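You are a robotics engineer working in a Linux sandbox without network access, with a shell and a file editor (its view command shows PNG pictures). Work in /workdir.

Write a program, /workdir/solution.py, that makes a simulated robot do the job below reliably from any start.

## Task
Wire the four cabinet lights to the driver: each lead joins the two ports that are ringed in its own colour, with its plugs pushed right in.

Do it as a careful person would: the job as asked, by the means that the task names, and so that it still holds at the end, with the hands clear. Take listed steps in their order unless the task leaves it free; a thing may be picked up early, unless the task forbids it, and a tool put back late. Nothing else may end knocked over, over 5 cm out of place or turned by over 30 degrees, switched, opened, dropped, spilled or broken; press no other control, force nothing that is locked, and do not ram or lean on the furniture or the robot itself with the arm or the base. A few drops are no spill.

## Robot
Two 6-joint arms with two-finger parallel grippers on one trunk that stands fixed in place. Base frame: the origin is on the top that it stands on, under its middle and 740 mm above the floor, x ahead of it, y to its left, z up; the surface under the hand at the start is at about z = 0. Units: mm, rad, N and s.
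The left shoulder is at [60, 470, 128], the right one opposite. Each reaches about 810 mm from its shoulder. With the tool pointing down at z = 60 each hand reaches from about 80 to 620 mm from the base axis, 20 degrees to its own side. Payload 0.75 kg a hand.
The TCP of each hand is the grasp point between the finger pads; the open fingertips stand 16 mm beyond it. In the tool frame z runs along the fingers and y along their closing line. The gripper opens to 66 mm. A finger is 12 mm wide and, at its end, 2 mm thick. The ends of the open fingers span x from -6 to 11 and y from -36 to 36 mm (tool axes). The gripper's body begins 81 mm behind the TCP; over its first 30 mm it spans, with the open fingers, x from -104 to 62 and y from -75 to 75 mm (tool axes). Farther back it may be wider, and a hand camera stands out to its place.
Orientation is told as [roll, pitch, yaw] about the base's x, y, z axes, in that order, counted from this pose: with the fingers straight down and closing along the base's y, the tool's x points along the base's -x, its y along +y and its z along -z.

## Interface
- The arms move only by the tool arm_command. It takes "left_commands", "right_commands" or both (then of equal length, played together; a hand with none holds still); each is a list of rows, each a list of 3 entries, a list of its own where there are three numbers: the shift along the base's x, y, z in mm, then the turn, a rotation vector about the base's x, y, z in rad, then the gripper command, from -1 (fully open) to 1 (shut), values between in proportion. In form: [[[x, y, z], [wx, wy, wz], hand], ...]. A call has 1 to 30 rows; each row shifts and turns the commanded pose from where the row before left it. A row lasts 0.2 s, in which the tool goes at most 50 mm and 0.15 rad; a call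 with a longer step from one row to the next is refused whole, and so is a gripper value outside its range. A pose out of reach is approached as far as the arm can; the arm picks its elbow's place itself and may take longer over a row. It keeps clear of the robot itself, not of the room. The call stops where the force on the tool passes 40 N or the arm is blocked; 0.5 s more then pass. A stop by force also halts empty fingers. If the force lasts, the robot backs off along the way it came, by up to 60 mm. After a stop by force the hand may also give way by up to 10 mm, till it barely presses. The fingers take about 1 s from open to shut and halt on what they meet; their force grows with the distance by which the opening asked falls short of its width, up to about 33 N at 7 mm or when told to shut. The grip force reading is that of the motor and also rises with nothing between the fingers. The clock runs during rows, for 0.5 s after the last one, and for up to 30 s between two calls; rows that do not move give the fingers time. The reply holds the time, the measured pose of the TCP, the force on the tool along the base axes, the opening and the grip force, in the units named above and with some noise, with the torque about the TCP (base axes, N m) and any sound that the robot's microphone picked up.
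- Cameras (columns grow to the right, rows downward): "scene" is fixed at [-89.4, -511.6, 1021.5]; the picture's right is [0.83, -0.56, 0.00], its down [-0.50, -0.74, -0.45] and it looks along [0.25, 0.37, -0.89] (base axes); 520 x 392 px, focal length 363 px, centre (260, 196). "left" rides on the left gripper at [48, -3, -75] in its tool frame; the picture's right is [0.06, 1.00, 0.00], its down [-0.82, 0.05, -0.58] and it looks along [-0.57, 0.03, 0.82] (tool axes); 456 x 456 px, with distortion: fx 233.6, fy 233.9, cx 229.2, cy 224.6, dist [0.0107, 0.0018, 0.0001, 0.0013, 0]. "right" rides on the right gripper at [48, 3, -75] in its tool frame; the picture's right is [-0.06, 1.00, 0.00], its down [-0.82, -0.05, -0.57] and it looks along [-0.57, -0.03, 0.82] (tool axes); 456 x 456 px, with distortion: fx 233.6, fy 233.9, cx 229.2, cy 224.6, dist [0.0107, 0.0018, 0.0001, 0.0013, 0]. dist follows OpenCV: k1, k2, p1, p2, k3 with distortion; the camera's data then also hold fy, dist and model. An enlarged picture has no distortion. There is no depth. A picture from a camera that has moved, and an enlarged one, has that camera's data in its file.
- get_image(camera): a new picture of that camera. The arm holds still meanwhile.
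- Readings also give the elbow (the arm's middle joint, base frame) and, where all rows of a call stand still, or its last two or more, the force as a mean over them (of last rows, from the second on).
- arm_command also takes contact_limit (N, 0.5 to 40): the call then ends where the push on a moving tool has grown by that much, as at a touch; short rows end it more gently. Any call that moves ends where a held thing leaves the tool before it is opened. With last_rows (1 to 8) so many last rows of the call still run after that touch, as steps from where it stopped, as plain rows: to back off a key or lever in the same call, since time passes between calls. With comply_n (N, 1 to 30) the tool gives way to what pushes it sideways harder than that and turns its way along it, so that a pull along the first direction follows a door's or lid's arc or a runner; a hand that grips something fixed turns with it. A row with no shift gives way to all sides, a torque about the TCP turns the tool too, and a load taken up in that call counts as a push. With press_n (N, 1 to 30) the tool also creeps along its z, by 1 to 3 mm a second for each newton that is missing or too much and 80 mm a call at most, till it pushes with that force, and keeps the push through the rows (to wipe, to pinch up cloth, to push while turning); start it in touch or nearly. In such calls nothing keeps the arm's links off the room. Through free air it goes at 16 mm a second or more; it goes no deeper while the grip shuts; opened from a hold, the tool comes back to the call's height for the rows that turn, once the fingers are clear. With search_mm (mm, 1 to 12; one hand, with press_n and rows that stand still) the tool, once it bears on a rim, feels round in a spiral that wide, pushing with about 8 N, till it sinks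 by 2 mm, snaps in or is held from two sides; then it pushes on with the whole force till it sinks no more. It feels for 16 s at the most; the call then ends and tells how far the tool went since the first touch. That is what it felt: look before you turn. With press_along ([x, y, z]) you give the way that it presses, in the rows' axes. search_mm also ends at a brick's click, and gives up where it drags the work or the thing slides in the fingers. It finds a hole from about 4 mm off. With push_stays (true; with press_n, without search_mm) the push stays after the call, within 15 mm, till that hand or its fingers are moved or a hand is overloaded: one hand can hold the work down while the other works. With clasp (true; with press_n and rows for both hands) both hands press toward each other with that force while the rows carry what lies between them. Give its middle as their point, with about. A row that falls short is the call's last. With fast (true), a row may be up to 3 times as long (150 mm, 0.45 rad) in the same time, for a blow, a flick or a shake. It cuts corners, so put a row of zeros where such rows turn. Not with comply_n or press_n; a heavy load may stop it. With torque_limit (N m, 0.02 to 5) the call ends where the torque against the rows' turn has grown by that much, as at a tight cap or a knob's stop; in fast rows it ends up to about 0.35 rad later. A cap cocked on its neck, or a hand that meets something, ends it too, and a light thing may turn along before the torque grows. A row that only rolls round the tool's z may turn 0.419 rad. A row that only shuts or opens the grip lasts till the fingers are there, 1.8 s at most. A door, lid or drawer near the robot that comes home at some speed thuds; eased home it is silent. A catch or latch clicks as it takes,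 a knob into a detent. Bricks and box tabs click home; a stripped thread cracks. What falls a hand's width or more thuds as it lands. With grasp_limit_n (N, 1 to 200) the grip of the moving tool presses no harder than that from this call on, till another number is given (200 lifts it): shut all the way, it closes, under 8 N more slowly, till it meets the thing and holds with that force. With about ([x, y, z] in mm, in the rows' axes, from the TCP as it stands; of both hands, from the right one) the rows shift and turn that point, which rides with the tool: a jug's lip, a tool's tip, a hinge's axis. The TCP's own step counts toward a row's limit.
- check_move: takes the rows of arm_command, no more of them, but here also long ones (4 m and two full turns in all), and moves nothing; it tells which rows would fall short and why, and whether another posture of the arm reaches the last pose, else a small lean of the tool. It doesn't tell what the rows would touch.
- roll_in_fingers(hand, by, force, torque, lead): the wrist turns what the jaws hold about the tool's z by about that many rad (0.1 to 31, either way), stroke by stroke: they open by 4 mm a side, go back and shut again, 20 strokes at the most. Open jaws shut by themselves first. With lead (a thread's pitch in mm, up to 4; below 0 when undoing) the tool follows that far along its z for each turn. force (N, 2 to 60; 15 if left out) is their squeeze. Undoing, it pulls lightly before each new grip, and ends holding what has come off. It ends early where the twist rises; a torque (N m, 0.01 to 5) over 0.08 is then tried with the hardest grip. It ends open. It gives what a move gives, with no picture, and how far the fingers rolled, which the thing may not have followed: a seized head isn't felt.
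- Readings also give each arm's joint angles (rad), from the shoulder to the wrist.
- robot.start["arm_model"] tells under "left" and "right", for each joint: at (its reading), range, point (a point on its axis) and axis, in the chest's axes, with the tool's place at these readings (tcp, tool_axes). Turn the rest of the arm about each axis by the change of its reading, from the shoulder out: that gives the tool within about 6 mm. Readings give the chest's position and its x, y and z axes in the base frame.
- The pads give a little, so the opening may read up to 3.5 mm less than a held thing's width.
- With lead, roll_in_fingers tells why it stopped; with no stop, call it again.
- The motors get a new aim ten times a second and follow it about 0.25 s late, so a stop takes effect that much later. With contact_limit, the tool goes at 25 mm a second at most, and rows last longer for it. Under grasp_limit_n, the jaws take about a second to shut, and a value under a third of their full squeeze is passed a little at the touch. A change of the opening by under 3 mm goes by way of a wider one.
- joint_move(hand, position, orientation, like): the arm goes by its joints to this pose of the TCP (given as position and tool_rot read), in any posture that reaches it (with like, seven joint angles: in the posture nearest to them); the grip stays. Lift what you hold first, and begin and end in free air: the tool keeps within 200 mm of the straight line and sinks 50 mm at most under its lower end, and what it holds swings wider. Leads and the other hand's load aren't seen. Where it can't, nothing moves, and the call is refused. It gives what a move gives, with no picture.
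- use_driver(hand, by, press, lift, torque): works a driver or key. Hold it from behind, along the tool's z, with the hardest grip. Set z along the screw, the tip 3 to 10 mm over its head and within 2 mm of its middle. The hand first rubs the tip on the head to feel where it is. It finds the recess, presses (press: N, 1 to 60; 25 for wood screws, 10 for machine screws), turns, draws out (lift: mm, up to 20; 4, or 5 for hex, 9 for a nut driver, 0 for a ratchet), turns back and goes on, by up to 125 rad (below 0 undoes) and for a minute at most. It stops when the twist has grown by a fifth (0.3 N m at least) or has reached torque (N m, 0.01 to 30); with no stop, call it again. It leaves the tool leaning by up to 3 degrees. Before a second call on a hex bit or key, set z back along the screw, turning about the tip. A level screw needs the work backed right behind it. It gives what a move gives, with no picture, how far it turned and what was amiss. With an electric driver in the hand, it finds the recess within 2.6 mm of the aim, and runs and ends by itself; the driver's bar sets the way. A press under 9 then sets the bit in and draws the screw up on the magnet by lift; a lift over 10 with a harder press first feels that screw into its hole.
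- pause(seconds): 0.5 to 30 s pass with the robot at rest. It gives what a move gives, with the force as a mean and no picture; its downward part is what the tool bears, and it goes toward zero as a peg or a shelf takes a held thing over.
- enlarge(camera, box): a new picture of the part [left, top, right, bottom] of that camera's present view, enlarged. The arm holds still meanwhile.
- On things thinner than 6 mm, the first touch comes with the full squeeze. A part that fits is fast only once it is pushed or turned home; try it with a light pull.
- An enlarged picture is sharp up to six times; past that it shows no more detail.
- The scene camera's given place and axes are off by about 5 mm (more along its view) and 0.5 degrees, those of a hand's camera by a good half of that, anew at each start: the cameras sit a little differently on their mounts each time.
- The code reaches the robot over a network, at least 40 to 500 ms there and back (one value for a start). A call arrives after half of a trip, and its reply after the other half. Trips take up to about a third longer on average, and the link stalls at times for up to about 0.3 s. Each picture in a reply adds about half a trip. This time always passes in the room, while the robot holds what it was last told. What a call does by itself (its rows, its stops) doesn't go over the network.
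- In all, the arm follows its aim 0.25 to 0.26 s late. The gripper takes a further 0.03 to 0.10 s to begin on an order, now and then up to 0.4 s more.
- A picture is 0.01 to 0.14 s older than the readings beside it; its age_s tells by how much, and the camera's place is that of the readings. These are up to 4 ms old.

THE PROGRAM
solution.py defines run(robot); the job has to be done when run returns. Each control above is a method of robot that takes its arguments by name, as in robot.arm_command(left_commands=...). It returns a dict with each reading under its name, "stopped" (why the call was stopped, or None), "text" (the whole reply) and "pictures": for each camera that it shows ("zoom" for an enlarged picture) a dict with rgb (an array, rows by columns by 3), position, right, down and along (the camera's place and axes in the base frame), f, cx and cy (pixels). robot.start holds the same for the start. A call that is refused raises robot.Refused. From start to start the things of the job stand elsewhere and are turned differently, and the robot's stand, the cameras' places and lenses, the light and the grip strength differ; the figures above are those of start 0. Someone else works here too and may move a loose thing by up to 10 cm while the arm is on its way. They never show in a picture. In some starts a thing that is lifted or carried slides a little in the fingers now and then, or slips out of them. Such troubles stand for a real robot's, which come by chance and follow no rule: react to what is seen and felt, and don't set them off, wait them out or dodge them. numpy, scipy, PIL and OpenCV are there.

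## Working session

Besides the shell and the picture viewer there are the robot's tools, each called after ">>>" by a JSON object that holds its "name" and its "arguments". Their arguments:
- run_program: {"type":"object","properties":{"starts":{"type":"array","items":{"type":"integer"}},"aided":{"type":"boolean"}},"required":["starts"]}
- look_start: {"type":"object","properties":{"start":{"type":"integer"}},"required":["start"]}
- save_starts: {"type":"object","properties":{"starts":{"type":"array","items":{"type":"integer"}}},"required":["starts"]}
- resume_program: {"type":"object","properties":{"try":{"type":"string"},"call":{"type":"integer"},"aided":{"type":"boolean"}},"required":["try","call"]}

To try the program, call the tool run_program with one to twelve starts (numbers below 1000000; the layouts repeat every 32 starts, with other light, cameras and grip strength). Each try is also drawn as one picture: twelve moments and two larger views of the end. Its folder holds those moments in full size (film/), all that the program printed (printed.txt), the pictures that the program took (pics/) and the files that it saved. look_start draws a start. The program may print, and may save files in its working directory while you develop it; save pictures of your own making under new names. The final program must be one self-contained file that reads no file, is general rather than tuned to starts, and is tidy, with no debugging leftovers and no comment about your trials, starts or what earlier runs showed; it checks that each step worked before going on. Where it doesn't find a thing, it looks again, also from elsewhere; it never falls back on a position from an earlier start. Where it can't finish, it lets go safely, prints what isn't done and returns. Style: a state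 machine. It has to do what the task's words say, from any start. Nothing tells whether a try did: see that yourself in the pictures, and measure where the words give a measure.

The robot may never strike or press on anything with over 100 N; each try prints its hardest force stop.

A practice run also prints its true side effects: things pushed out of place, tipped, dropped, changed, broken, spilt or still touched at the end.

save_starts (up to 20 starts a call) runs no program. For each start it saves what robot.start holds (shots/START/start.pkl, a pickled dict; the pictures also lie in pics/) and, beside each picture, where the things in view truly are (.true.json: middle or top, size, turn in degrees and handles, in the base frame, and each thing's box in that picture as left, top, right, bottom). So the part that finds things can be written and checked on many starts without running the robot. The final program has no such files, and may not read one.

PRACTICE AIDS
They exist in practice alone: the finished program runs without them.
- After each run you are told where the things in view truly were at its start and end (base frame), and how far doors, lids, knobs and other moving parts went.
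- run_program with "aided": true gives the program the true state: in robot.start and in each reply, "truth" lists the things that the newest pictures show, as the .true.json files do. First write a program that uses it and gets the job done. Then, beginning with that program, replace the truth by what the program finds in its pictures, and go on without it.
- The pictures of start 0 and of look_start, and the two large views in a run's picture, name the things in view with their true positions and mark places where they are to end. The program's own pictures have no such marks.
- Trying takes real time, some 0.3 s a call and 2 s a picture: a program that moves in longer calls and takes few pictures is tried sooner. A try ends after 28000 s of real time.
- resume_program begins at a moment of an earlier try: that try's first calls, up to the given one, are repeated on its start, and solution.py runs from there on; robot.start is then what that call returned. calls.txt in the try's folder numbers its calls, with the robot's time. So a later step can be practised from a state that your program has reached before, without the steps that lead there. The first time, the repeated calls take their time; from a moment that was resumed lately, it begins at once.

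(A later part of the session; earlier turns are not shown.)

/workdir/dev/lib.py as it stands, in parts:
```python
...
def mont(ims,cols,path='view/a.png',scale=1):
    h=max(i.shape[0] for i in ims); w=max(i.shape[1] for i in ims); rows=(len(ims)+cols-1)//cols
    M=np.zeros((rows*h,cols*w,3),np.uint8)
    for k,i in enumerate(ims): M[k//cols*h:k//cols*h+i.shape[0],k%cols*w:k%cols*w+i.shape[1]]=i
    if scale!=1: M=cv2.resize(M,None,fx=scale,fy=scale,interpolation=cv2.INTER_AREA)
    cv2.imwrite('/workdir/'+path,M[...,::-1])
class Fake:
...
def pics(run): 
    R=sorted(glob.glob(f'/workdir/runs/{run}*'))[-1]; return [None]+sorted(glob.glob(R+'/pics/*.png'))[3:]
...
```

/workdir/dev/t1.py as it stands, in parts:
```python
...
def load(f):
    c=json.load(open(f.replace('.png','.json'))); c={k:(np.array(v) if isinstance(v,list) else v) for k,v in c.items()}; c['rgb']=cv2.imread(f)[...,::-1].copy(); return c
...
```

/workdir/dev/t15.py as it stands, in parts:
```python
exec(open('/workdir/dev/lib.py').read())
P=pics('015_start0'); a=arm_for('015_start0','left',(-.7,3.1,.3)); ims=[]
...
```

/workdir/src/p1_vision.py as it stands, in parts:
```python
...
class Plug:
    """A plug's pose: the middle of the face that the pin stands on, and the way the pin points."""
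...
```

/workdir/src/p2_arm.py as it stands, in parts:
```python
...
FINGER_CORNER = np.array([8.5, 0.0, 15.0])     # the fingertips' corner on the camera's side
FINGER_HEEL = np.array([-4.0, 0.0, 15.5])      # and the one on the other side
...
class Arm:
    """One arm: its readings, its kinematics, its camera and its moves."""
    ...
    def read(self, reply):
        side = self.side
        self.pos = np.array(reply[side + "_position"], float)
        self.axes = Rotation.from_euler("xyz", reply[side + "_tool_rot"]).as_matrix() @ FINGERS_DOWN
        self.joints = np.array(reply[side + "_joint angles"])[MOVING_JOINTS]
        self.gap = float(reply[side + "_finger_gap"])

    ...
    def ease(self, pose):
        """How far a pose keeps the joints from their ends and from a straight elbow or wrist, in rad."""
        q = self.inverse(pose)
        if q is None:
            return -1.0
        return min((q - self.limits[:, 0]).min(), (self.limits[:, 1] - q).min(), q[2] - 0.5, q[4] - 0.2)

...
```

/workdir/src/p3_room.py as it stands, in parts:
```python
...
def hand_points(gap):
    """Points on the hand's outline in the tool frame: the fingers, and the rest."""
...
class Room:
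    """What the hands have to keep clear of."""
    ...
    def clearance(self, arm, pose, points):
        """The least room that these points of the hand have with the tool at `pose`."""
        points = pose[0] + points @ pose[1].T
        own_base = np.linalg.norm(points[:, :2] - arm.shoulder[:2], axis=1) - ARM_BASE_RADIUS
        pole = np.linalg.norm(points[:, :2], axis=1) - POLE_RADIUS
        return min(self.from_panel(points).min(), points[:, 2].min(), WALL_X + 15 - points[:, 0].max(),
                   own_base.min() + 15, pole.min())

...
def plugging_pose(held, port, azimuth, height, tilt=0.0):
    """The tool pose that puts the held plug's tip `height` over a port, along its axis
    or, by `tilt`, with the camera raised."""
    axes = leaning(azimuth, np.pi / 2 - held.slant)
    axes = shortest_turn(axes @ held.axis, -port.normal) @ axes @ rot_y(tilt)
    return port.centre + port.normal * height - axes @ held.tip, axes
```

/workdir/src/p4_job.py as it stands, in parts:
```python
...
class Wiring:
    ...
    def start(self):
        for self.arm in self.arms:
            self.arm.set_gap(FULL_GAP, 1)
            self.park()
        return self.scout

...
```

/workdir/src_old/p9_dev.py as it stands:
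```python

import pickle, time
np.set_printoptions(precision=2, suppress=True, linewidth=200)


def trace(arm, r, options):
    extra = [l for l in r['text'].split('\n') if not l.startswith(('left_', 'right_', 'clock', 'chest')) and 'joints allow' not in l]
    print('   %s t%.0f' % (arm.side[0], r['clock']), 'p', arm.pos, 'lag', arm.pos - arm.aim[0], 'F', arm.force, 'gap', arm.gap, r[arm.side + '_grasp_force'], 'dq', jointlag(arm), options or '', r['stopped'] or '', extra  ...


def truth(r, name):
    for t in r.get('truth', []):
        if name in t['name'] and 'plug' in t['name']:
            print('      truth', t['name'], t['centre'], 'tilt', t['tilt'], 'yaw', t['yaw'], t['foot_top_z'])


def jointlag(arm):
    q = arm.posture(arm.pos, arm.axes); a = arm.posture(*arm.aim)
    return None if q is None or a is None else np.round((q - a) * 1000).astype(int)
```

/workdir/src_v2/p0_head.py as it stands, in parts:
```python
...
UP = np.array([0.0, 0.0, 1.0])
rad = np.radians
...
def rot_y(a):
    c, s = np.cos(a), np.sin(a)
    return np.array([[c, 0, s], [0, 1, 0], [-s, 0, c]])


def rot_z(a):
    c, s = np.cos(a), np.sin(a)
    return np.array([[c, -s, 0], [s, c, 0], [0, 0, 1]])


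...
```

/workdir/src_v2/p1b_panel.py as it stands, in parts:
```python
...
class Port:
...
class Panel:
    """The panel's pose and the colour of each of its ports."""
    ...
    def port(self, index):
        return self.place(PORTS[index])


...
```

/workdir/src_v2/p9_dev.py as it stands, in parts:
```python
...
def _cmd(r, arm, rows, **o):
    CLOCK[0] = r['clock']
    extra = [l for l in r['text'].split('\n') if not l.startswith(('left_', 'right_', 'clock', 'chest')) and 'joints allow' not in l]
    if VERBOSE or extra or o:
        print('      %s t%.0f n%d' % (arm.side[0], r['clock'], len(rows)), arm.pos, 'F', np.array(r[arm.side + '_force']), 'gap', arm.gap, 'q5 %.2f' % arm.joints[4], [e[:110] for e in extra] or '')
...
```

```bash
cd /workdir; sed -i "s/and 'joints allow' not in l\]/and 'joints allow' not in l and 'stops so far' not in l]/" src/p9_dev.py; cat > dev/log.sh <<'EOF'
#!/bin/bash
# log.sh run [from] [to]
cd /workdir; R=$(ls -d runs/$1* | tail -1)
grep -v -E "^      [lr] t.*\['stops so far[^,]*, the hardest at [0-9]+ N'\] *$" $R/printed.txt | grep -v "^   mount" | sed -n "${2:-1},${3:-9999}p" | cut -c1-${W:-190}
EOF
chmod +x dev/log.sh; dev/log.sh 017_start0 8 175; ls runs/017_start2* 2>/dev/null
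```

```text
   spot blue [Plug([ 225.  -352.7   11.8] brg 106 dip 1 q1.00), Plug([ 266.3 -341.3   10.4] brg 105 dip 1 q1.00)]
== survey t23 pic8 left None None
   panel (array([245.3,  37.5,   7.6]), -109, '??bgrygb')
   panel (array([242.7,  39.7,   6.2]), -109, 'yrbgrygb')
== choose t31 pic10 left None None
== find t31 pic10 left red 4
   spot red [Plug([364.5 430.8  -1.3] brg -79 dip 7 q1.00), Plug([320.7 423.4  -1. ] brg -89 dip 6 q0.98)]
== approach t35 pic12 left red 4
   again Plug([364.  440.9   6.1] brg -79 dip 2 q0.96) tool [358.5 450.3  84.5]
    angle 40
== grasp t43 pic13 left red 4
   again Plug([362.8 444.    8. ] brg -78 dip 2 q1.00) tool [359.1 459.6  38.8]
   again Plug([362.3 444.6   7. ] brg -78 dip 2 q1.00) tool [358.1 463.7  16.6]
   again Plug([362.2 444.5   6.9] brg -78 dip 2 q1.00) tool [358.2 463.6  16.4]
   again Plug([362.3 444.5   6.7] brg -78 dip 2 q1.00) tool [358.4 463.6  16.3]
   grip held [10.3  0.  17.9] ang 36.7 ahead 3.2 q1.00 True
== carry t56 pic18 left red 4
   grip held [11.3  0.1 19.2] ang 36.8 ahead 4.8 q1.00 True
    port [321.5 183.   37.8] q0.98 off along -8.2 across -1.1 h 40.6 az 90 held [10.9  0.2 20.2] ang 36.8 ahead 5.0 q0.98
== align t63 pic20 left red 4
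    port [324.6 187.8  37.9] q0.91 off along -4.1 across 2.9 h 16.0 az 90 held [11.2  0.  19.5] ang 36.8 ahead 4.9 q0.99
    port [324.3 188.   37.7] q0.76 off along -0.0 across -0.2 h 4.7 az 90 held [11.2  0.1 19.4] ang 36.8 ahead 4.8 q1.00
== insert t70 pic22 left red 4
    port [324.1 188.3  37.7] q0.57 off along -1.2 across -0.0 h -2.1 az 90 held [11.4 -0.1 19.1] ang 36.9 ahead 4.8 q1.00
    port [324.2 188.1  37.4] q0.59 off along -0.9 across 0.1 h -2.2 az 90 held [11.3 -0.  19.2] ang 36.9 ahead 4.8 q1.00
    port [324.4 188.4  37.5] q0.59 off along -1.1 across -0.0 h -3.0 az 90 held [11.3 -0.  19.2] ang 37.0 ahead 4.8 q1.00
== push t75 pic25 left red 4
      l t79 n6 [323.  197.3  56.8] F [0.5 0.1 1.3] gap 11.5 q5 0.85 ['the left tool went since the first touch: [0.1, -0.2, -6.1]', 'heard: snap', 'stopped in row 6 (left hand): it sank and 
    SEATED red off along -0.5 across 0.6 h -10.4
== release t79 pic25 left red 4
    height_in_port -0.3
== survey t86 pic26 left red 4
   panel (array([237.8,  38. ,   3.1]), -111, 'yrbgrygb')
== choose t93 pic27 left red 4
== find t93 pic27 left red 1
   spot red [Plug([334.6 335.   -0.3] brg 106 dip -1 q1.00)]
== approach t97 pic29 left red 1
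   again Plug([335.  339.3   0.8] brg 108 dip 4 q1.00) tool [339.4 321.9  83.1]
    angle 20
== grasp t106 pic30 left red 1
   again Plug([336.6 341.    3. ] brg 108 dip -0 q0.90) tool [341.  321.8  33.5]
   again Plug([336.5 341.8   2.8] brg 108 dip 2 q1.00) tool [341.4 326.   14.8]
   again Plug([336.8 341.6   3.2] brg 108 dip 1 q1.00) tool [341.5 326.5  15.2]
   again Plug([336.8 341.6   3.1] brg 108 dip 1 q1.00) tool [341.9 326.4  15. ]
      l t114 n6 [339.5 325.8  14.8] F [ 2.1 -0.5  1.9] gap 23.4 q5 1.14 ['stops so far: 1, the hardest at 46 N', 'stopped in row 1 (left hand): the force on the tool passed its limit at 46 N
Setback: the red plug isn't between the fingers
== recover t114 pic34 left red 1
== survey t118 pic34 left red 1
      l t119 n1 [338.2 325.5 128.2] F [ 1.1 -2.1 -4.4] gap 66.1 q5 1.49 ['heard: thud', 'stops so far: 1, the hardest at 46 N']
   panel (array([236. ,  44.1,   1. ]), -111, 'yrbgrygb')
== choose t122 pic35 left red 1
== find t122 pic35 left red 1
   spot red [Plug([334.  311.9  -1.8] brg 116 dip -1 q1.00)]
== approach t126 pic37 left red 1
   again Plug([337.3 318.4   1.4] brg 117 dip -3 q1.00) tool [340.8 300.1  85.9]
    angle 20
== grasp t134 pic38 left red 1
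   again Plug([338.7 320.7   2.6] brg 117 dip 2 q1.00) tool [345.6 300.5  32.4]
   again Plug([339.3 321.    3.7] brg 118 dip 1 q1.00) tool [345.9 304.6  15.6]
   again Plug([339.1 321.2   3.1] brg 118 dip 2 q1.00) tool [346.1 304.8  15.1]
   again Plug([339.3 321.1   3.2] brg 118 dip 2 q1.00) tool [346.1 304.8  15.3]
      l t143 n6 [342.6 303.5  15.3] F [ 2.3 -0.8  1.7] gap 20.3 q5 1.17 ['stops so far: 2, the hardest at 46 N', 'stopped in row 1 (left hand): the force on the tool passed its limit at 43 N
Setback: the red plug isn't between the fingers
== recover t143 pic42 left red 1
== survey t146 pic42 left red 1
      l t147 n1 [339.4 303.3 129.3] F [ 0.3  0.3 -4.8] gap 66.1 q5 1.53 ['heard: thud', 'stops so far: 2, the hardest at 46 N']
   panel (array([235.9,  44.1,   1. ]), -111, 'yrbgrygb')
== choose t150 pic43 left red 1
== find t150 pic43 left red 1
   spot red [Plug([317.7 294.1  -2. ] brg 124 dip 1 q1.00)]
== approach t154 pic45 left red 1
   again Plug([324.6 299.9   3.7] brg 125 dip 2 q1.00) tool [322.1 287.7  83.4]
    angle 0
== grasp t162 pic46 left red 1
   again Plug([325.5 302.    5.6] brg 125 dip 2 q0.94) tool [331.1 287.4  36.7]
   again Plug([325.7 302.9   5.9] brg 125 dip 1 q0.85) tool [332.7 290.2  17. ]
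   again Plug([325.9 302.7   6. ] brg 125 dip 1 q0.83) tool [333.  290.2  16.9]
   again Plug([325.8 302.6   6.1] brg 125 dip 1 q0.90) tool [332.9 290.1  16.9]
      l t170 n6 [331.9 290.   16.9] F [ 2.7 -0.6  1.9] gap 25.7 q5 0.81 ['stops so far: 3, the hardest at 46 N', 'stopped in row 1 (left hand): the force on the tool passed its limit at 46 N
Setback: the red plug isn't between the fingers
== recover t170 pic50 left red 1
== survey t173 pic50 left red 1
      l t175 n1 [332.7 288.7 132.5] F [ 4.4 -3.5 -2.2] gap 66.1 q5 1.20 ['heard: thud', 'stops so far: 3, the hardest at 46 N']
   panel (array([234.9,  42.7,   1.9]), -111, 'yrbgrygb')
== choose t178 pic51 left red 1
== find t178 pic51 left red 1
   spot red [Plug([315.9 285.3   2.4] brg 127 dip -4 q1.00)]
== approach t182 pic53 left red 1
   again Plug([317.4 293.2   2.8] brg 126 dip 5 q1.00) tool [323.4 277.   88.1]
    angle 0
== grasp t190 pic54 left red 1
   again Plug([319.2 296.2   6.1] brg 127 dip 5 q0.96) tool [323.8 283.8  35.9]
   again Plug([319.  296.7   7.2] brg 127 dip 3 q0.83) tool [326.8 284.1  17.8]
   again Plug([319.  296.8   6.6] brg 127 dip 3 q0.85) tool [327.1 284.   17.3]
   again Plug([318.7 296.7   6.7] brg 127 dip 3 q0.90) tool [326.8 284.   17.3]
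   grip held [14.7 -0.1 10.1] ang -0.3 ahead 6.2 q0.85 False
== lay_down t204 pic59 left red 1
    angle 40
== grasp t217 pic59 left red 1
   again Plug([321.9 330.9   2.7] brg 125 dip 1 q0.96) tool [337.2 313.7  13.2]
   again Plug([320.5 331.1   2.3] brg 125 dip 2 q0.83) tool [335.  311.3  12.7]
   again Plug([320.4 331.1   2.3] brg 125 dip 1 q1.00) tool [334.  311.9  12.6]
   again Plug([320.5 331.1   2.2] brg 125 dip 0 q1.00) tool [334.1 312.   12.3]
   grip held [12.2  0.1 22.1] ang 39.9 ahead 7.4 q0.88 True
== carry t230 pic64 left red 1
   grip held [12.2  0.1 22. ] ang 40.5 ahead 7.4 q0.98 True
    port [203.7  91.7  40.4] q1.00 off along -7.0 across 5.7 h 49.6 az 140 held [11.8  0.2 23. ] ang 40.5 ahead 7.7 q1.00
== align t236 pic66 left red 1
    port [205.8  95.1  39.4] q0.96 off along 1.4 across 4.5 h 19.2 az 140 held [12.1  0.1 22.1] ang 40.6 ahead 7.4 q1.00
    port [206.1  95.2  39.6] q0.70 off along 0.6 across -1.1 h 2.8 az 140 held [12.3  0.1 21.8] ang 40.6 ahead 7.3 q0.94
== insert t244 pic68 left red 1
    port [206.6  95.2  39.4] q0.56 off along 1.5 across 0.9 h -0.9 az 140 held [12.3  0.1 21.7] ang 40.6 ahead 7.2 q0.92
    port [206.6  95.4  39.6] q0.50 off along -4.6 across 0.1 h -3.3 az 140 held [10.8  0.1 23.4] ang 49.7 ahead 7.9 q0.89
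== push t248 pic70 left red 1
      l t253 n6 [202.5  98.9  62.3] F [ 1.2 -2.  -3.9] gap 11.5 q5 0.58 ['the left tool went since the first touch: [1.4, -1.0, -6.8]', 'heard: snap', 'stops so far: 3, the hardest at 46 N',
    SEATED red off along -7.0 across -0.4 h -10.0
== release t253 pic70 left red 1
    height_in_port 0.2
== survey t261 pic71 left red 1
   panel (array([241.9,  39.6,   6.2]), -109, 'yrbgrygb')
== choose t268 pic72 left red 1
== find t268 pic72 left yellow 0
   spot yellow [Plug([212.9 452.3  -1. ] brg -100 dip -2 q1.00), Plug([277.1 490.6  -4.3] brg -93 dip -3 q0.96), Plug([229.9 454.1  42.1] brg 2 dip 3 q0.70)]
== approach t273 pic74 left yellow 0
   again Plug([284.3 500.9   3.8] brg -91 dip 6 q0.99) tool [279.5 511.1  79.1]
    angle 35
== grasp t281 pic75 left yellow 0
   again Plug([281.6 501.7   7.4] brg -92 dip -0 q1.00) tool [283.5 518.8  39.2]
   again Plug([281.3 503.    5.9] brg -92 dip 4 q1.00) tool [281.4 521.5  16.3]
   again Plug([280.9 502.8   6.3] brg -92 dip 0 q0.92) tool [280.9 520.4  16.3]
   again Plug([281.2 502.9   5.7] brg -92 dip 4 q1.00) tool [281.7 521.3  15.8]
   grip held [10.7  0.  17.5] ang 31.9 ahead 3.2 q1.00 True
== carry t293 pic80 left yellow 0
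   grip held [10.6  0.  17.7] ang 31.2 ahead 3.2 q0.92 True
    port [220.1 140.   41. ] q0.80 off along -11.0 across 2.3 h 47.0 az 140 held [10.   0.  18.9] ang 31.2 ahead 3.3 q0.97
== align t303 pic82 left yellow 0
    port [223.2 145.2  38.5] q0.91 off along 2.0 across 5.8 h 17.8 az 140 held [10.4 -0.  17.9] ang 31.1 ahead 3.2 q0.94
    port [223.7 145.3  39. ] q0.74 off along 0.3 across 0.7 h 4.0 az 140 held [10.5  0.1 17.6] ang 31.1 ahead 3.1 q0.94
== insert t310 pic84 left yellow 0
    port [224.  145.1  38.9] q0.78 off along 0.2 across -1.1 h -0.9 az 140 held [10.5  0.  17.7] ang 31.1 ahead 3.1 q0.96
    port [224.2 145.3  38.9] q0.76 off along -0.3 across -1.0 h -1.4 az 140 held [10.5  0.  17.8] ang 31.1 ahead 3.2 q0.94
    port [224.  145.4  39. ] q0.67 off along -2.0 across -0.2 h -3.4 az 140 held [10.5  0.1 18.1] ang 31.1 ahead 3.3 q0.85
== push t316 pic87 left yellow 0
      l t320 n6 [218.6 150.3  56.6] F [ 0.3 -0.8 -3.3] gap 11.7 q5 0.73 ['the left tool went since the first touch: [0.5, -0.5, -7.1]', 'heard: snap', 'stops so far: 3, the hardest at 46 N',
    SEATED yellow off along -3.0 across -0.4 h -10.1
== release t320 pic87 left yellow 0
    height_in_port -0.3
== survey t327 pic88 left yellow 0
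   panel (array([241.7,  39.3,   6. ]), -109, 'yrbgrygb')
== choose t335 pic89 left yellow 0
== find t335 pic89 left yellow 5
   spot yellow [Plug([328.6 242.3  12.7] brg 96 dip -3 q0.92)]
== approach t338 pic91 left yellow 5
Setback: no grip on the yellow plug is within reach
== recover t338 pic91 left yellow 5
== survey t338 pic91 left yellow 5
   panel (array([244.1,  36.8,   7.9]), -109, 'yrbgrygb')
== choose t344 pic92 left yellow 5
== find t344 pic92 left yellow 5
   spot yellow [Plug([332.9 249.2   1. ] brg 82 dip -4 q0.66)]
== approach t347 pic94 left yellow 5
Setback: no grip on the yellow plug is within reach
== recover t347 pic94 left yellow 5
== survey t347 pic94 left yellow 5
   panel (array([243.8,  36.7,   7.1]), -109, 'yrbgrygb')
== choose t351 pic95 left yellow 5
== find t351 pic95 left yellow 5
   spot yellow [Plug([332.3 245.5   3.2] brg 84 dip 34 q0.67)]
pics
printed.txt
solution.py
```

```bash
cd /workdir; dev/log.sh 017_start7 8 75; cat runs/017_start2/printed.txt | tail -5 | cut -c1-200; ls runs/017_start2/pics | wc -l
```

```text
   spot blue [Plug([ 335.6 -435.8    0.4] brg 91 dip 1 q1.00), Plug([ 292.5 -436.8   -0.7] brg 91 dip -0 q1.00)]
== survey t22 pic9 left None None
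   panel (array([334.6,  10.3,   8.8]), -96, 'yrbgrygb')
== choose t26 pic10 left None None
== find t26 pic10 left red 4
   spot red [Plug([444.9 420.7   1.1] brg -124 dip 0 q1.00), Plug([480.8 397.1   3.5] brg -123 dip -1 q1.00)]
== approach t30 pic12 left red 4
   again Plug([441.3 419.4   3.2] brg -122 dip 4 q1.00) tool [451.4 437.4  91.6]
    angle 40
== grasp t38 pic13 left red 4
   again Plug([437.4 423.3   5.3] brg -122 dip 5 q1.00) tool [449.8 436.4  33.1]
   again Plug([436.1 423.9   5.6] brg -121 dip -0 q0.79) tool [449.  439.7  16.7]
   again Plug([436.2 424.1   4.7] brg -121 dip 3 q1.00) tool [449.4 441.2  15.6]
   again Plug([436.4 424.2   4.7] brg -122 dip 5 q1.00) tool [449.1 440.5  16.2]
   grip held [11.   0.3 18.8] ang 36.1 ahead 4.3 q1.00 True
== carry t49 pic18 left red 4
   grip held [11.1 -0.  18.8] ang 35.7 ahead 4.3 q0.96 True
    port [364.9 173.4  38.3] q1.00 off along -15.4 across -11.1 h 42.6 az 90 held [10.7  0.5 19.7] ang 35.7 ahead 4.5 q0.72
== align t56 pic20 left red 4
    port [366.9 179.4  38.7] q0.81 off along -4.4 across 4.0 h 15.2 az 90 held [10.9  0.1 19.1] ang 35.8 ahead 4.4 q1.00
    port [365.9 180.   38.6] q0.83 off along 0.3 across 0.3 h 2.9 az 90 held [11.   0.1 19. ] ang 35.7 ahead 4.4 q1.00
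== insert t64 pic22 left red 4
    port [365.6 180.   37.8] q0.76 off along 0.6 across 0.6 h -0.1 az 90 held [11.   0.1 18.9] ang 35.7 ahead 4.3 q1.00
    port [365.5 180.6  38.1] q0.65 off along -1.4 across -0.1 h -2.7 az 90 held [11.1  0.1 18.8] ang 35.8 ahead 4.3 q0.92
== push t67 pic24 left red 4
      l t71 n6 [364.7 188.9  56.8] F [-1.  -0.1  0.4] gap 11.5 q5 0.89 ['the left tool went since the first touch: [0.2, 0.2, -6.3]', 'heard: snap', 'stopped in row 6 (left hand): it sank an
    SEATED red off along -2.0 across -0.9 h -10.3
== release t71 pic24 left red 4
    height_in_port -0.3
== survey t77 pic25 left red 4
   panel (array([313.9,  17.7,   0.3]), -97, 'yrbgrygb')
== choose t83 pic26 left red 4
== find t83 pic26 left red 1
   spot red [Plug([439.8 310.5  -5.8] brg 77 dip -3 q1.00)]
== approach t87 pic28 left red 1
   again Plug([444.8 308.3  -0.2] brg 77 dip -3 q1.00) tool [433.9 297.5  77.5]
    angle 20
== grasp t94 pic29 left red 1
   again Plug([447.3 310.9   0.9] brg 77 dip 3 q1.00) tool [439.4 290.8  31.3]
   again Plug([448.9 311.6   1.9] brg 77 dip 5 q1.00) tool [443.6 293.7  13.9]
   again Plug([449.2 311.5   2.5] brg 77 dip 7 q1.00) tool [444.2 294.4  14.6]
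   again Plug([449.2 311.5   2.6] brg 77 dip 6 q1.00) tool [444.4 294.6  14.6]
   grip held [13.7  0.1 15.1] ang 21.9 ahead 4.9 q1.00 False
== lay_down t105 pic34 left red 1
    angle 40
== grasp t119 pic34 left red 1
   again Plug([474.1 295.   -1.2] brg 77 dip 5 q0.88) tool [473.1 278.    9.3]
   again Plug([474.7 290.8  -0.1] brg 65 dip 5 q1.00) tool [469.3 274.8  10.2]
   again Plug([474.6 291.3  -0.3] brg 65 dip 6 q1.00) tool [467.2 273.1  10.3]
   again Plug([474.7 291.1  -0.6] brg 65 dip 6 q1.00) tool [467.3 273.   10.1]
   grip held [10.5  0.1 18.5] ang 38.7 ahead 3.7 q1.00 True
== carry t130 pic39 left red 1
   grip held [10.6  0.2 18.5] ang 38.1 ahead 3.8 q0.88 True
    port [275.3  56.   42.1] q1.00 off along -8.9 across -2.5 h 49.2 az 150 held [10.5  0.1 18.6] ang 38.1 ahead 3.8 q0.88
== align t136 pic41 left red 1
    port [276.3  59.4  40.3] q0.91 off along 12.8 across 4.0 h 22.4 az 150 held [15.6 -0.2  6.7] ang 38.1 ahead 0.5 q0.56
== lay_down t143 pic42 left red 1
    angle 40
== grasp t155 pic42 left red 1
   again Plug([463.1  55.8  11.5] brg -110 dip 1 q1.00) tool [470.5  74.2  20. ]
   again Plug([459.7  58.7  11.2] brg -121 dip 0 q0.97) tool [472.6  79.7  20.2]
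Setback: the red plug isn't where it was
== recover t158 pic45 left red 1
== survey t164 pic45 left red 1
   panel (array([332.9,   7.1,   9.6]), -96, 'yrbgrygb')
== choose t168 pic46 left red 1
== find t168 pic46 left red 1
   spot red [Plug([542.   44.3 -10.6] brg 31 dip 4 q1.00)]
== finish t273 pic78 left yellow 5
Setback: the left arm has no way to its rest
== finish t273 pic78 left yellow 5
Setback: the left arm has no way to its rest
== finish t273 pic78 left yellow 5
162
```

View /workdir/runs/017_start7/film.png

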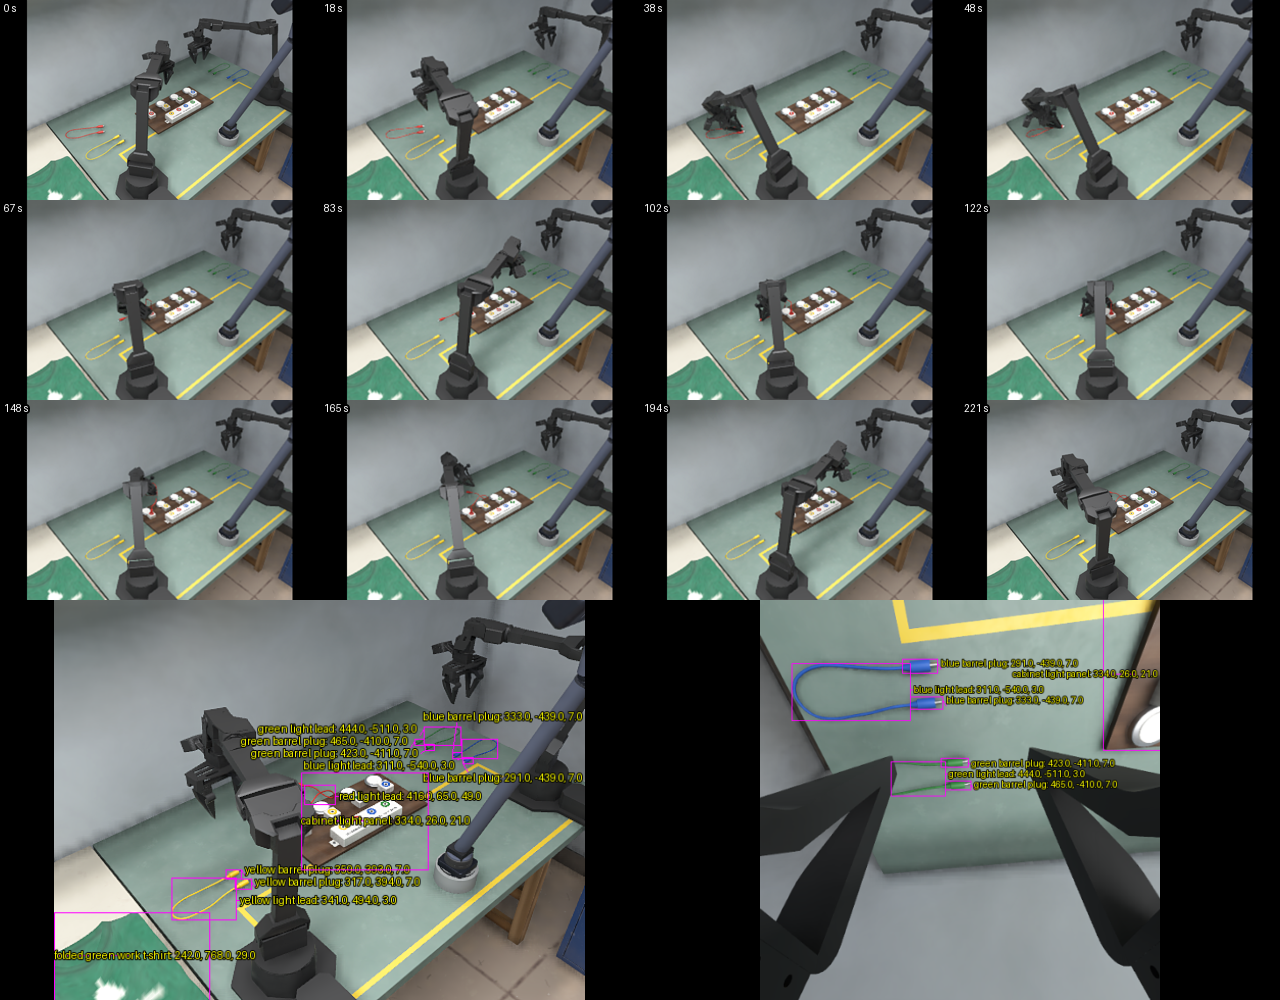

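```bash
cd /workdir; rm -f runs/017_start2/printed_full.txt; head -c 60000 runs/017_start2/printed.txt > /tmp/p2.txt; cp /tmp/p2.txt runs/017_start2/printed.txt; python3 - <<'EOF'
exec(open('dev/lib.py').read())
ims=[]
for run,ks in (('017_start7',(41,42,43,45)),('017_start1',(107,108,109,111)),('017_start0',(69,70,90,91))):
    P=pics(run)
    for k in ks:
        im=cv2.imread(P[k])[...,::-1].copy(); cv2.putText(im,'%s %d'%(run[4:],k),(4,16),0,0.6,(255,0,255),2); ims.append(im)
mont(ims,4,scale=0.85)
EOF
dev/log.sh 017_start2 60 140 | grep -v again
```

```text
== carry t140 pic40 left red 1
   grip held [12.5  0.2 21.5] ang 40.3 ahead 7.2 q0.70 True
    port [275.4   4.1  44.7] q1.00 off along -11.8 across -4.5 h 39.8 az 140 held [12.   0.1 22.6] ang 40.3 ahead 7.6 q0.70
== align t145 pic42 left red 1
    port [272.7   8.2  42.3] q0.80 off along -2.5 across 2.8 h 20.6 az 140 held [12.3  0.2 21.8] ang 40.4 ahead 7.3 q0.80
    port [273.1   8.4  42.2] q0.85 off along 1.0 across 1.8 h 3.8 az 140 held [12.4  0.1 21.5] ang 40.4 ahead 7.2 q0.79
    port [272.9   8.2  42.1] q0.78 off along 1.7 across -0.3 h 2.7 az 140 held [12.5  0.1 21.4] ang 40.4 ahead 7.2 q0.88
== insert t158 pic45 left red 1
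    port [273.1   8.5  41.7] q0.61 off along -1.5 across -0.0 h -0.9 az 140 held [12.5  0.1 21.4] ang 40.4 ahead 7.2 q0.85
    port [272.7   8.3  42.1] q0.59 off along -1.6 across -0.1 h -0.9 az 140 held [12.4  0.1 21.5] ang 40.3 ahead 7.2 q0.88
    port [272.9   8.3  41.7] q0.54 off along -1.7 across 0.0 h -2.4 az 140 held [12.4  0.  21.4] ang 40.3 ahead 7.2 q0.86
    port [273.1   8.2  41.7] q0.57 off along -1.3 across -0.1 h -2.6 az 140 held [12.5  0.1 21.3] ang 40.3 ahead 7.1 q0.82
== push t164 pic49 left red 1
      l t167 n6 [268.3  12.9  63.8] F [-2.1  0.4  3.3] gap 11.5 q5 0.47 ['the left tool went since the first touch: [0.0, -0.1, -5.2]', 'heard: snap', 'stopped in row 6 (left hand): it sank 
    SEATED red off along -1.7 across -0.5 h -10.6
== release t167 pic49 left red 1
    height_in_port 0.2
== survey t174 pic50 left red 1
   panel (array([330.1, -15.8,   7.3]), -78, 'yrbgrygb')
== choose t181 pic51 left red 1
== find t181 pic51 left yellow 0
   spot yellow [Plug([332.5 439.3  -0. ] brg -107 dip 7 q1.00), Plug([291.  452.6  -3.4] brg -108 dip 5 q1.00)]
== approach t186 pic53 left yellow 0
    angle 40
== grasp t193 pic54 left yellow 0
   grip held [10.6  0.  18.5] ang 37.9 ahead 3.8 q0.88 True
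== carry t204 pic59 left yellow 0
   grip held [10.5  0.1 18.6] ang 37.5 ahead 3.8 q0.88 True
    port [256.8  53.6  44.2] q0.87 off along -14.7 across -1.6 h 42.6 az 150 held [ 9.8  0.1 20.6] ang 37.5 ahead 4.5 q0.84
== align t214 pic61 left yellow 0
    port [254.9  57.7  40.3] q0.91 off along 1.7 across 1.4 h 19.0 az 150 held [10.7  0.1 18. ] ang 37.5 ahead 3.6 q0.82
    port [255.   58.   40.1] q0.31 off along 0.7 across 0.3 h 3.7 az 150 held [10.7  0.2 18.1] ang 37.6 ahead 3.6 q0.88
== insert t220 pic63 left yellow 0
    port [255.4  58.1  40. ] q0.67 off along 0.5 across 0.1 h -1.6 az 150 held [10.8 -0.  17.6] ang 37.7 ahead 3.5 q0.80
    port [255.5  58.1  40.1] q0.67 off along 0.4 across 0.0 h -2.9 az 150 held [10.8  0.  17.8] ang 37.8 ahead 3.5 q0.86
== push t225 pic65 left yellow 0
      l t233 n6 [250.1  62.4  58. ] F [-0.4  0.8  1.1] gap 11.2 q5 0.68 ['the left tool went since the first touch: [0.5, 0.0, -5.4]', 'heard: snap', 'stopped in row 6 (left hand): it sank a
    SEATED yellow off along -1.6 across -0.7 h -10.8
== release t233 pic65 left yellow 0
    height_in_port None
== survey t239 pic66 left yellow 0
   panel (array([329.8, -15.6,   8.2]), -78, 'yrbgrygb')
== choose t247 pic67 left yellow 0
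== find t247 pic67 left yellow 5
   spot yellow [Plug([303.6 209.    0.9] brg 114 dip 30 q1.00)]
== approach t250 pic69 left yellow 5
    angle 20
== grasp t263 pic70 left yellow 5
   grip held [14.1  0.  12.4] ang 19.2 ahead 4.4 q0.88 False
== lay_down t272 pic74 left yellow 5
Setback: there is no room to lay the yellow plug down
== recover t272 pic74 left yellow 5
   grip held [14.2  0.1 12.2] ang 19.3 ahead 4.5 q0.98 False
== lay_down t273 pic75 left yellow 5
Setback: there is no room to lay the yellow plug down
== recover t273 pic75 left yellow 5
   grip held [14.2  0.1 12.1] ang 19.3 ahead 4.5 q0.88 False
== lay_down t273 pic76 left yellow 5
Setback: there is no room to lay the yellow plug down
== recover t273 pic76 left yellow 5
   grip held [14.2  0.1 12.1] ang 19.3 ahead 4.5 q0.88 False
== lay_down t273 pic77 left yellow 5
Setback: there is no room to lay the yellow plug down
== recover t273 pic77 left yellow 5
   grip held [14.3  0.1 12.1] ang 19.3 ahead 4.5 q0.83 False
== lay_down t273 pic78 left yellow 5
Setback: there is no room to lay the yellow plug down
== recover t273 pic78 left yellow 5
== lay_down t273 pic78 left yellow 5
Setback: there is no room to lay the yellow plug down
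== recover t273 pic78 left yellow 5
== lay_down t273 pic78 left yellow 5
```

View /workdir/view/a.png

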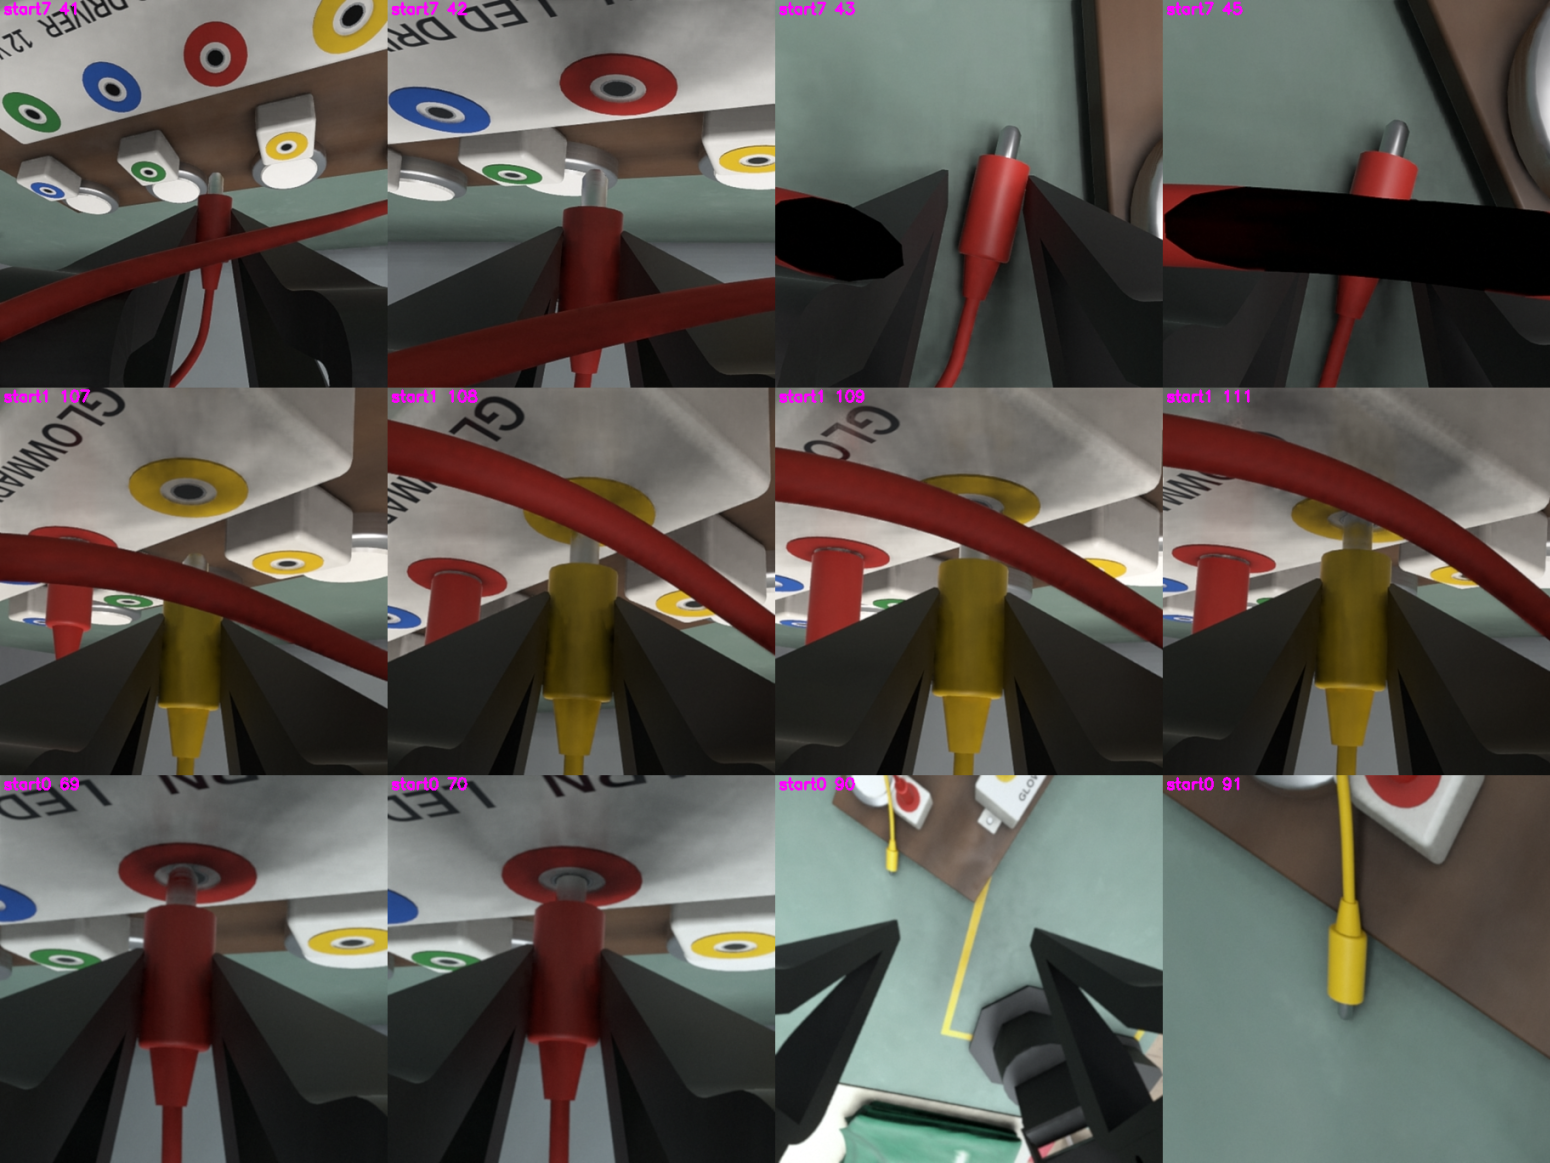

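```bash
cd /workdir; cat > dev/t16.py <<'EOF'
exec(open('dev/lib.py').read())
def truth(s):
    T=[]
    for f in glob.glob(f'shots/{s}/pics/*.true.json')+glob.glob(f'shots/{s}/*.true.json'):
        j=json.load(open(f)); T+= j if isinstance(j,list) else j.get('things',[])
    return T
def panel_of(s):
    for t in truth(s):
        if 'panel' in t.get('name',''): return t
if __name__=='__main__':
    print(truth(0)[:2]); print(panel_of(0))
    d=pickle.load(open('shots/0/start.pkl','rb')); a=Arm(Fake(d),'left',[]); print(a.limits)
EOF
python3 dev/t16.py | cut -c1-600
```

```text
[{'name': 'red light lead', 'centre': [321.0, 550.0, 3.0], 'corners': [[295.0, 609.0, 2.0], [314.0, 467.0, 6.0], [352.0, 474.0, 6.0], [333.0, 611.0, 2.0]], 'top_z': 7.0, 'box': [185, 48, 214, 72]}, {'name': 'red barrel plug', 'centre': [315.0, 446.0, 7.0], 'size': [13.0, 13.0, 44.0], 'yaw': -53.0, 'tilt': 90, 'foot_top_z': [0.0, 13.0]}]
{'name': 'cabinet light panel', 'centre': [251.0, 49.0, 21.0], 'size': [400.0, 200.0, 42.0], 'yaw': -108.0, 'tilt': 0, 'foot_top_z': [0.0, 42.0], 'box': [211, 105, 296, 218]}
[[-3.05  3.05]
 [-1.82  1.22]
 [ 0.03  3.11]
 [-3.05  3.05]
 [-1.83  2.2 ]
 [-3.05  3.05]]
```

```bash
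cd /workdir; cat > dev/t17.py <<'EOF'
exec(open('dev/t16.py').read().split("if __name__")[0])
d=pickle.load(open('shots/0/start.pkl','rb')); arms={s:Arm(Fake(d),s,[]) for s in ('left','right')}
def grip(sl):
    ax=rot_y(-rad(sl))[:,0]; down=np.array([-ax[2],0,ax[0]])
    f=FINGER_CORNER+ax*5; f=f+down*((FINGER_HEEL-f)@down-5.0)
    return Plug(f,ax)
for side,idx,seated,sl in (('left',5,[],40),('left',0,[5],20),('left',0,[5],25),('left',1,[0,5],40),('left',4,[0,5,1],20),('right',3,[0,5,1,4,6],20),('right',7,[0,5,1,4,6,3,2],20)):
    print(side,idx,'slant',sl,grip(sl).face)
    for s in range(0,32,2):
        t=panel_of(s)
        if t is None: continue
        room=Room(); room.panel=Panel(np.r_[t['centre'][:2],0],rot_z(rad(t['yaw'])),[None]*8); room.seated=set(seated)
        arm=arms[side]; port=Port(room.panel.port(idx),UP,1); f,b=hand_points(13); row=''
        for az in range(0,220,10):
            home=plugging_pose(grip(sl),port,rad(az)*arm.way,-9.5); over=plugging_pose(grip(sl),port,rad(az)*arm.way,38,rad(15))
            e=min(arm.ease(home),arm.ease(over)); c=room.clearance(arm,home,b)
            row+='c' if c<5 else ('.' if e<0.05 else ('+' if e<0.2 else '#'))
        print('  ',s,t['centre'][:2],t['yaw'],row)
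EOF
python3 dev/t17.py
```

```text
left 5 slant 40 [10.13  0.   20.83]
   0 [251.0, 49.0] -108.0 ###########+.+########
   2 [340.0, -5.0] -78.0 ..#########+..+#######
   4 [283.0, -5.0] -103.0 .#########+...+#######
   6 [308.0, 63.0] -109.0 +##########+..+#######
   8 [276.0, 31.0] -92.0 ###########+..+#######
   10 [276.0, -57.0] -77.0 .+########+..+########
   12 [258.0, -9.0] -90.0 ##########+..+########
   14 [259.0, -12.0] -73.0 ##########+..+########
   16 [394.0, -84.0] -97.0 .......####+..+####...
   18 [356.0, 45.0] -84.0 .+#########+...+######
   20 [267.0, 61.0] -89.0 ###########+.++#######
   22 [305.0, -21.0] -91.0 ..#########...+#######
   24 [271.0, 75.0] -87.0 ###########+.++#######
   26 [307.0, -58.0] -81.0 ..+#######+...+#######
   28 [297.0, 21.0] -104.0 .##########+..+#######
   30 [245.0, 102.0] -102.0 ###########+++########
left 0 slant 20 [13.29  0.   16.47]
   0 [251.0, 49.0] -108.0 #cccc#####+..++#######
   2 [340.0, -5.0] -78.0 ccc#cccc##+..+########
   4 [283.0, -5.0] -103.0 +#cccc####+..+########
   6 [308.0, 63.0] -109.0 +cccc######+..+#######
   8 [276.0, 31.0] -92.0 cc#cccc###+..+######cc
   10 [276.0, -57.0] -77.0 ccc#cccc#+..+###ccccc#
   12 [258.0, -9.0] -90.0 cc#cccc###+.+#####cccc
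   14 [259.0, -12.0] -73.0 ccc##cccc+..+###cccccc
   16 [394.0, -84.0] -97.0 c.cccc#####...+######+
   18 [356.0, 45.0] -84.0 cc##cccc###+..+#######
   20 [267.0, 61.0] -89.0 cc#cccc##++..++#####cc
   22 [305.0, -21.0] -91.0 cc#cccc###+..+########
   24 [271.0, 75.0] -87.0 cc#cccc##++..++#######
   26 [307.0, -58.0] -81.0 ccc#cccc##+..+###cccc#
   28 [297.0, 21.0] -104.0 +#cccc####++.+########
   30 [245.0, 102.0] -102.0 c#cccc###++...+#######
left 0 slant 25 [12.72  0.   17.78]
   0 [251.0, 49.0] -108.0 #cccc#####+..+########
   2 [340.0, -5.0] -78.0 c###cccc##+..+########
   4 [283.0, -5.0] -103.0 ##cccc####+..+########
   6 [308.0, 63.0] -109.0 +cccc######+..+#######
   8 [276.0, 31.0] -92.0 ###cccc###+..+######cc
   10 [276.0, -57.0] -77.0 c###ccccc+...###ccccc#
   12 [258.0, -9.0] -90.0 ###cccc###...#####cccc
   14 [259.0, -12.0] -73.0 c####cccc+..+###cccccc
   16 [394.0, -84.0] -97.0 ..ccccc####+..+######+
   18 [356.0, 45.0] -84.0 +###cccc###+..+#######
   20 [267.0, 61.0] -89.0 ###cccc###+..+#######c
   22 [305.0, -21.0] -91.0 +##cccc###+..+########
   24 [271.0, 75.0] -87.0 ###ccccc##+..+########
   26 [307.0, -58.0] -81.0 c###cccc##...+###ccc##
   28 [297.0, 21.0] -104.0 +#cccc#####...########
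   30 [245.0, 102.0] -102.0 ##cccc####+..+########
left 1 slant 40 [10.13  0.   20.83]
   0 [251.0, 49.0] -108.0 cc########+.+######ccc
   2 [340.0, -5.0] -78.0 .#ccc#####+..+########
   4 [283.0, -5.0] -103.0 ccc#######+..+########
   6 [308.0, 63.0] -109.0 cc#########+.+########
   8 [276.0, 31.0] -92.0 #ccc######+..+#####cc#
   10 [276.0, -57.0] -77.0 .#ccc####+...###ccc##.
   12 [258.0, -9.0] -90.0 #ccc#####+..+###ccccc#
   14 [259.0, -12.0] -73.0 ###ccc###+..+###ccccc#
   16 [394.0, -84.0] -97.0 ccc..#####+...#####+..
   18 [356.0, 45.0] -84.0 #cccc######...+#######
   20 [267.0, 61.0] -89.0 #ccc######+.++#####ccc
   22 [305.0, -21.0] -91.0 +ccc######+..+########
   24 [271.0, 75.0] -87.0 #ccc######+..+########
   26 [307.0, -58.0] -81.0 ..ccc####+...+#######.
   28 [297.0, 21.0] -104.0 ccc#######+..+########
   30 [245.0, 102.0] -102.0 ccc#######+.+#########
left 4 slant 20 [13.29  0.   16.47]
   0 [251.0, 49.0] -108.0 ++#########+...+#ccccc
   2 [340.0, -5.0] -78.0 .+#########+...+####cc
   4 [283.0, -5.0] -103.0 .+#########++.++##cccc
   6 [308.0, 63.0] -109.0 ..+#########+...+ccccc
   8 [276.0, 31.0] -92.0 +##########+...+###ccc
   10 [276.0, -57.0] -77.0 +#########+..++######c
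   12 [258.0, -9.0] -90.0 +#########++..+####ccc
   14 [259.0, -12.0] -73.0 ##########+...+######c
   16 [394.0, -84.0] -97.0 .....#######+..+###ccc
   18 [356.0, 45.0] -84.0 .++#########+..++###cc
   20 [267.0, 61.0] -89.0 +#########++...++##ccc
   22 [305.0, -21.0] -91.0 .+#########+..+####ccc
   24 [271.0, 75.0] -87.0 +#########++....+###cc
   26 [307.0, -58.0] -81.0 .+#########+..+#####cc
   28 [297.0, 21.0] -104.0 .+##########+..+##cccc
   30 [245.0, 102.0] -102.0 +##########+....++cccc
right 3 slant 20 [13.29  0.   16.47]
   0 [251.0, 49.0] -108.0 cccc#cccc+..+#cccccccc
   2 [340.0, -5.0] -78.0 c+cccc#####+..+#######
   4 [283.0, -5.0] -103.0 ccc#cccc##+..+####cccc
   6 [308.0, 63.0] -109.0 cccc#cccc#...###ccccc+
   8 [276.0, 31.0] -92.0 cc#cccc###+..####ccccc
   10 [276.0, -57.0] -77.0 ##cccc####+...+#######
   12 [258.0, -9.0] -90.0 cc#cccc###+..+####cccc
   14 [259.0, -12.0] -73.0 #cccc#####+..+#####ccc
   16 [394.0, -84.0] -97.0 cc##cccc####+..+######
   18 [356.0, 45.0] -84.0 c.ccccc####...########
   20 [267.0, 61.0] -89.0 cc#cccc###...###cccccc
   22 [305.0, -21.0] -91.0 cc#cccc###+..+########
   24 [271.0, 75.0] -87.0 c##cccc###...###ccccc#
   26 [307.0, -58.0] -81.0 c#cccc####++..+#######
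   28 [297.0, 21.0] -104.0 ccc#ccccc#+..####ccccc
   30 [245.0, 102.0] -102.0 ccc#cccc#+..+ccccccccc
right 7 slant 20 [13.29  0.   16.47]
   0 [251.0, 49.0] -108.0 ##########+..+#####ccc
   2 [340.0, -5.0] -78.0 ..+#########+..+##cccc
   4 [283.0, -5.0] -103.0 +#########++..++#####c
   6 [308.0, 63.0] -109.0 +##########+.+#######c
   8 [276.0, 31.0] -92.0 +##########+..+####ccc
   10 [276.0, -57.0] -77.0 .+#########++..++#cccc
   12 [258.0, -9.0] -90.0 +#########++..++###ccc
   14 [259.0, -12.0] -73.0 .+#########+...+##cccc
   16 [394.0, -84.0] -97.0 ..+##########+..+###cc
   18 [356.0, 45.0] -84.0 ...+########+..+###ccc
   20 [267.0, 61.0] -89.0 .##########+..+####ccc
   22 [305.0, -21.0] -91.0 .+#########+...+###ccc
   24 [271.0, 75.0] -87.0 .+#########+..#####ccc
   26 [307.0, -58.0] -81.0 .+##########+..++#cccc
   28 [297.0, 21.0] -104.0 +#########++..+######c
   30 [245.0, 102.0] -102.0 +#########+..+####cccc
```

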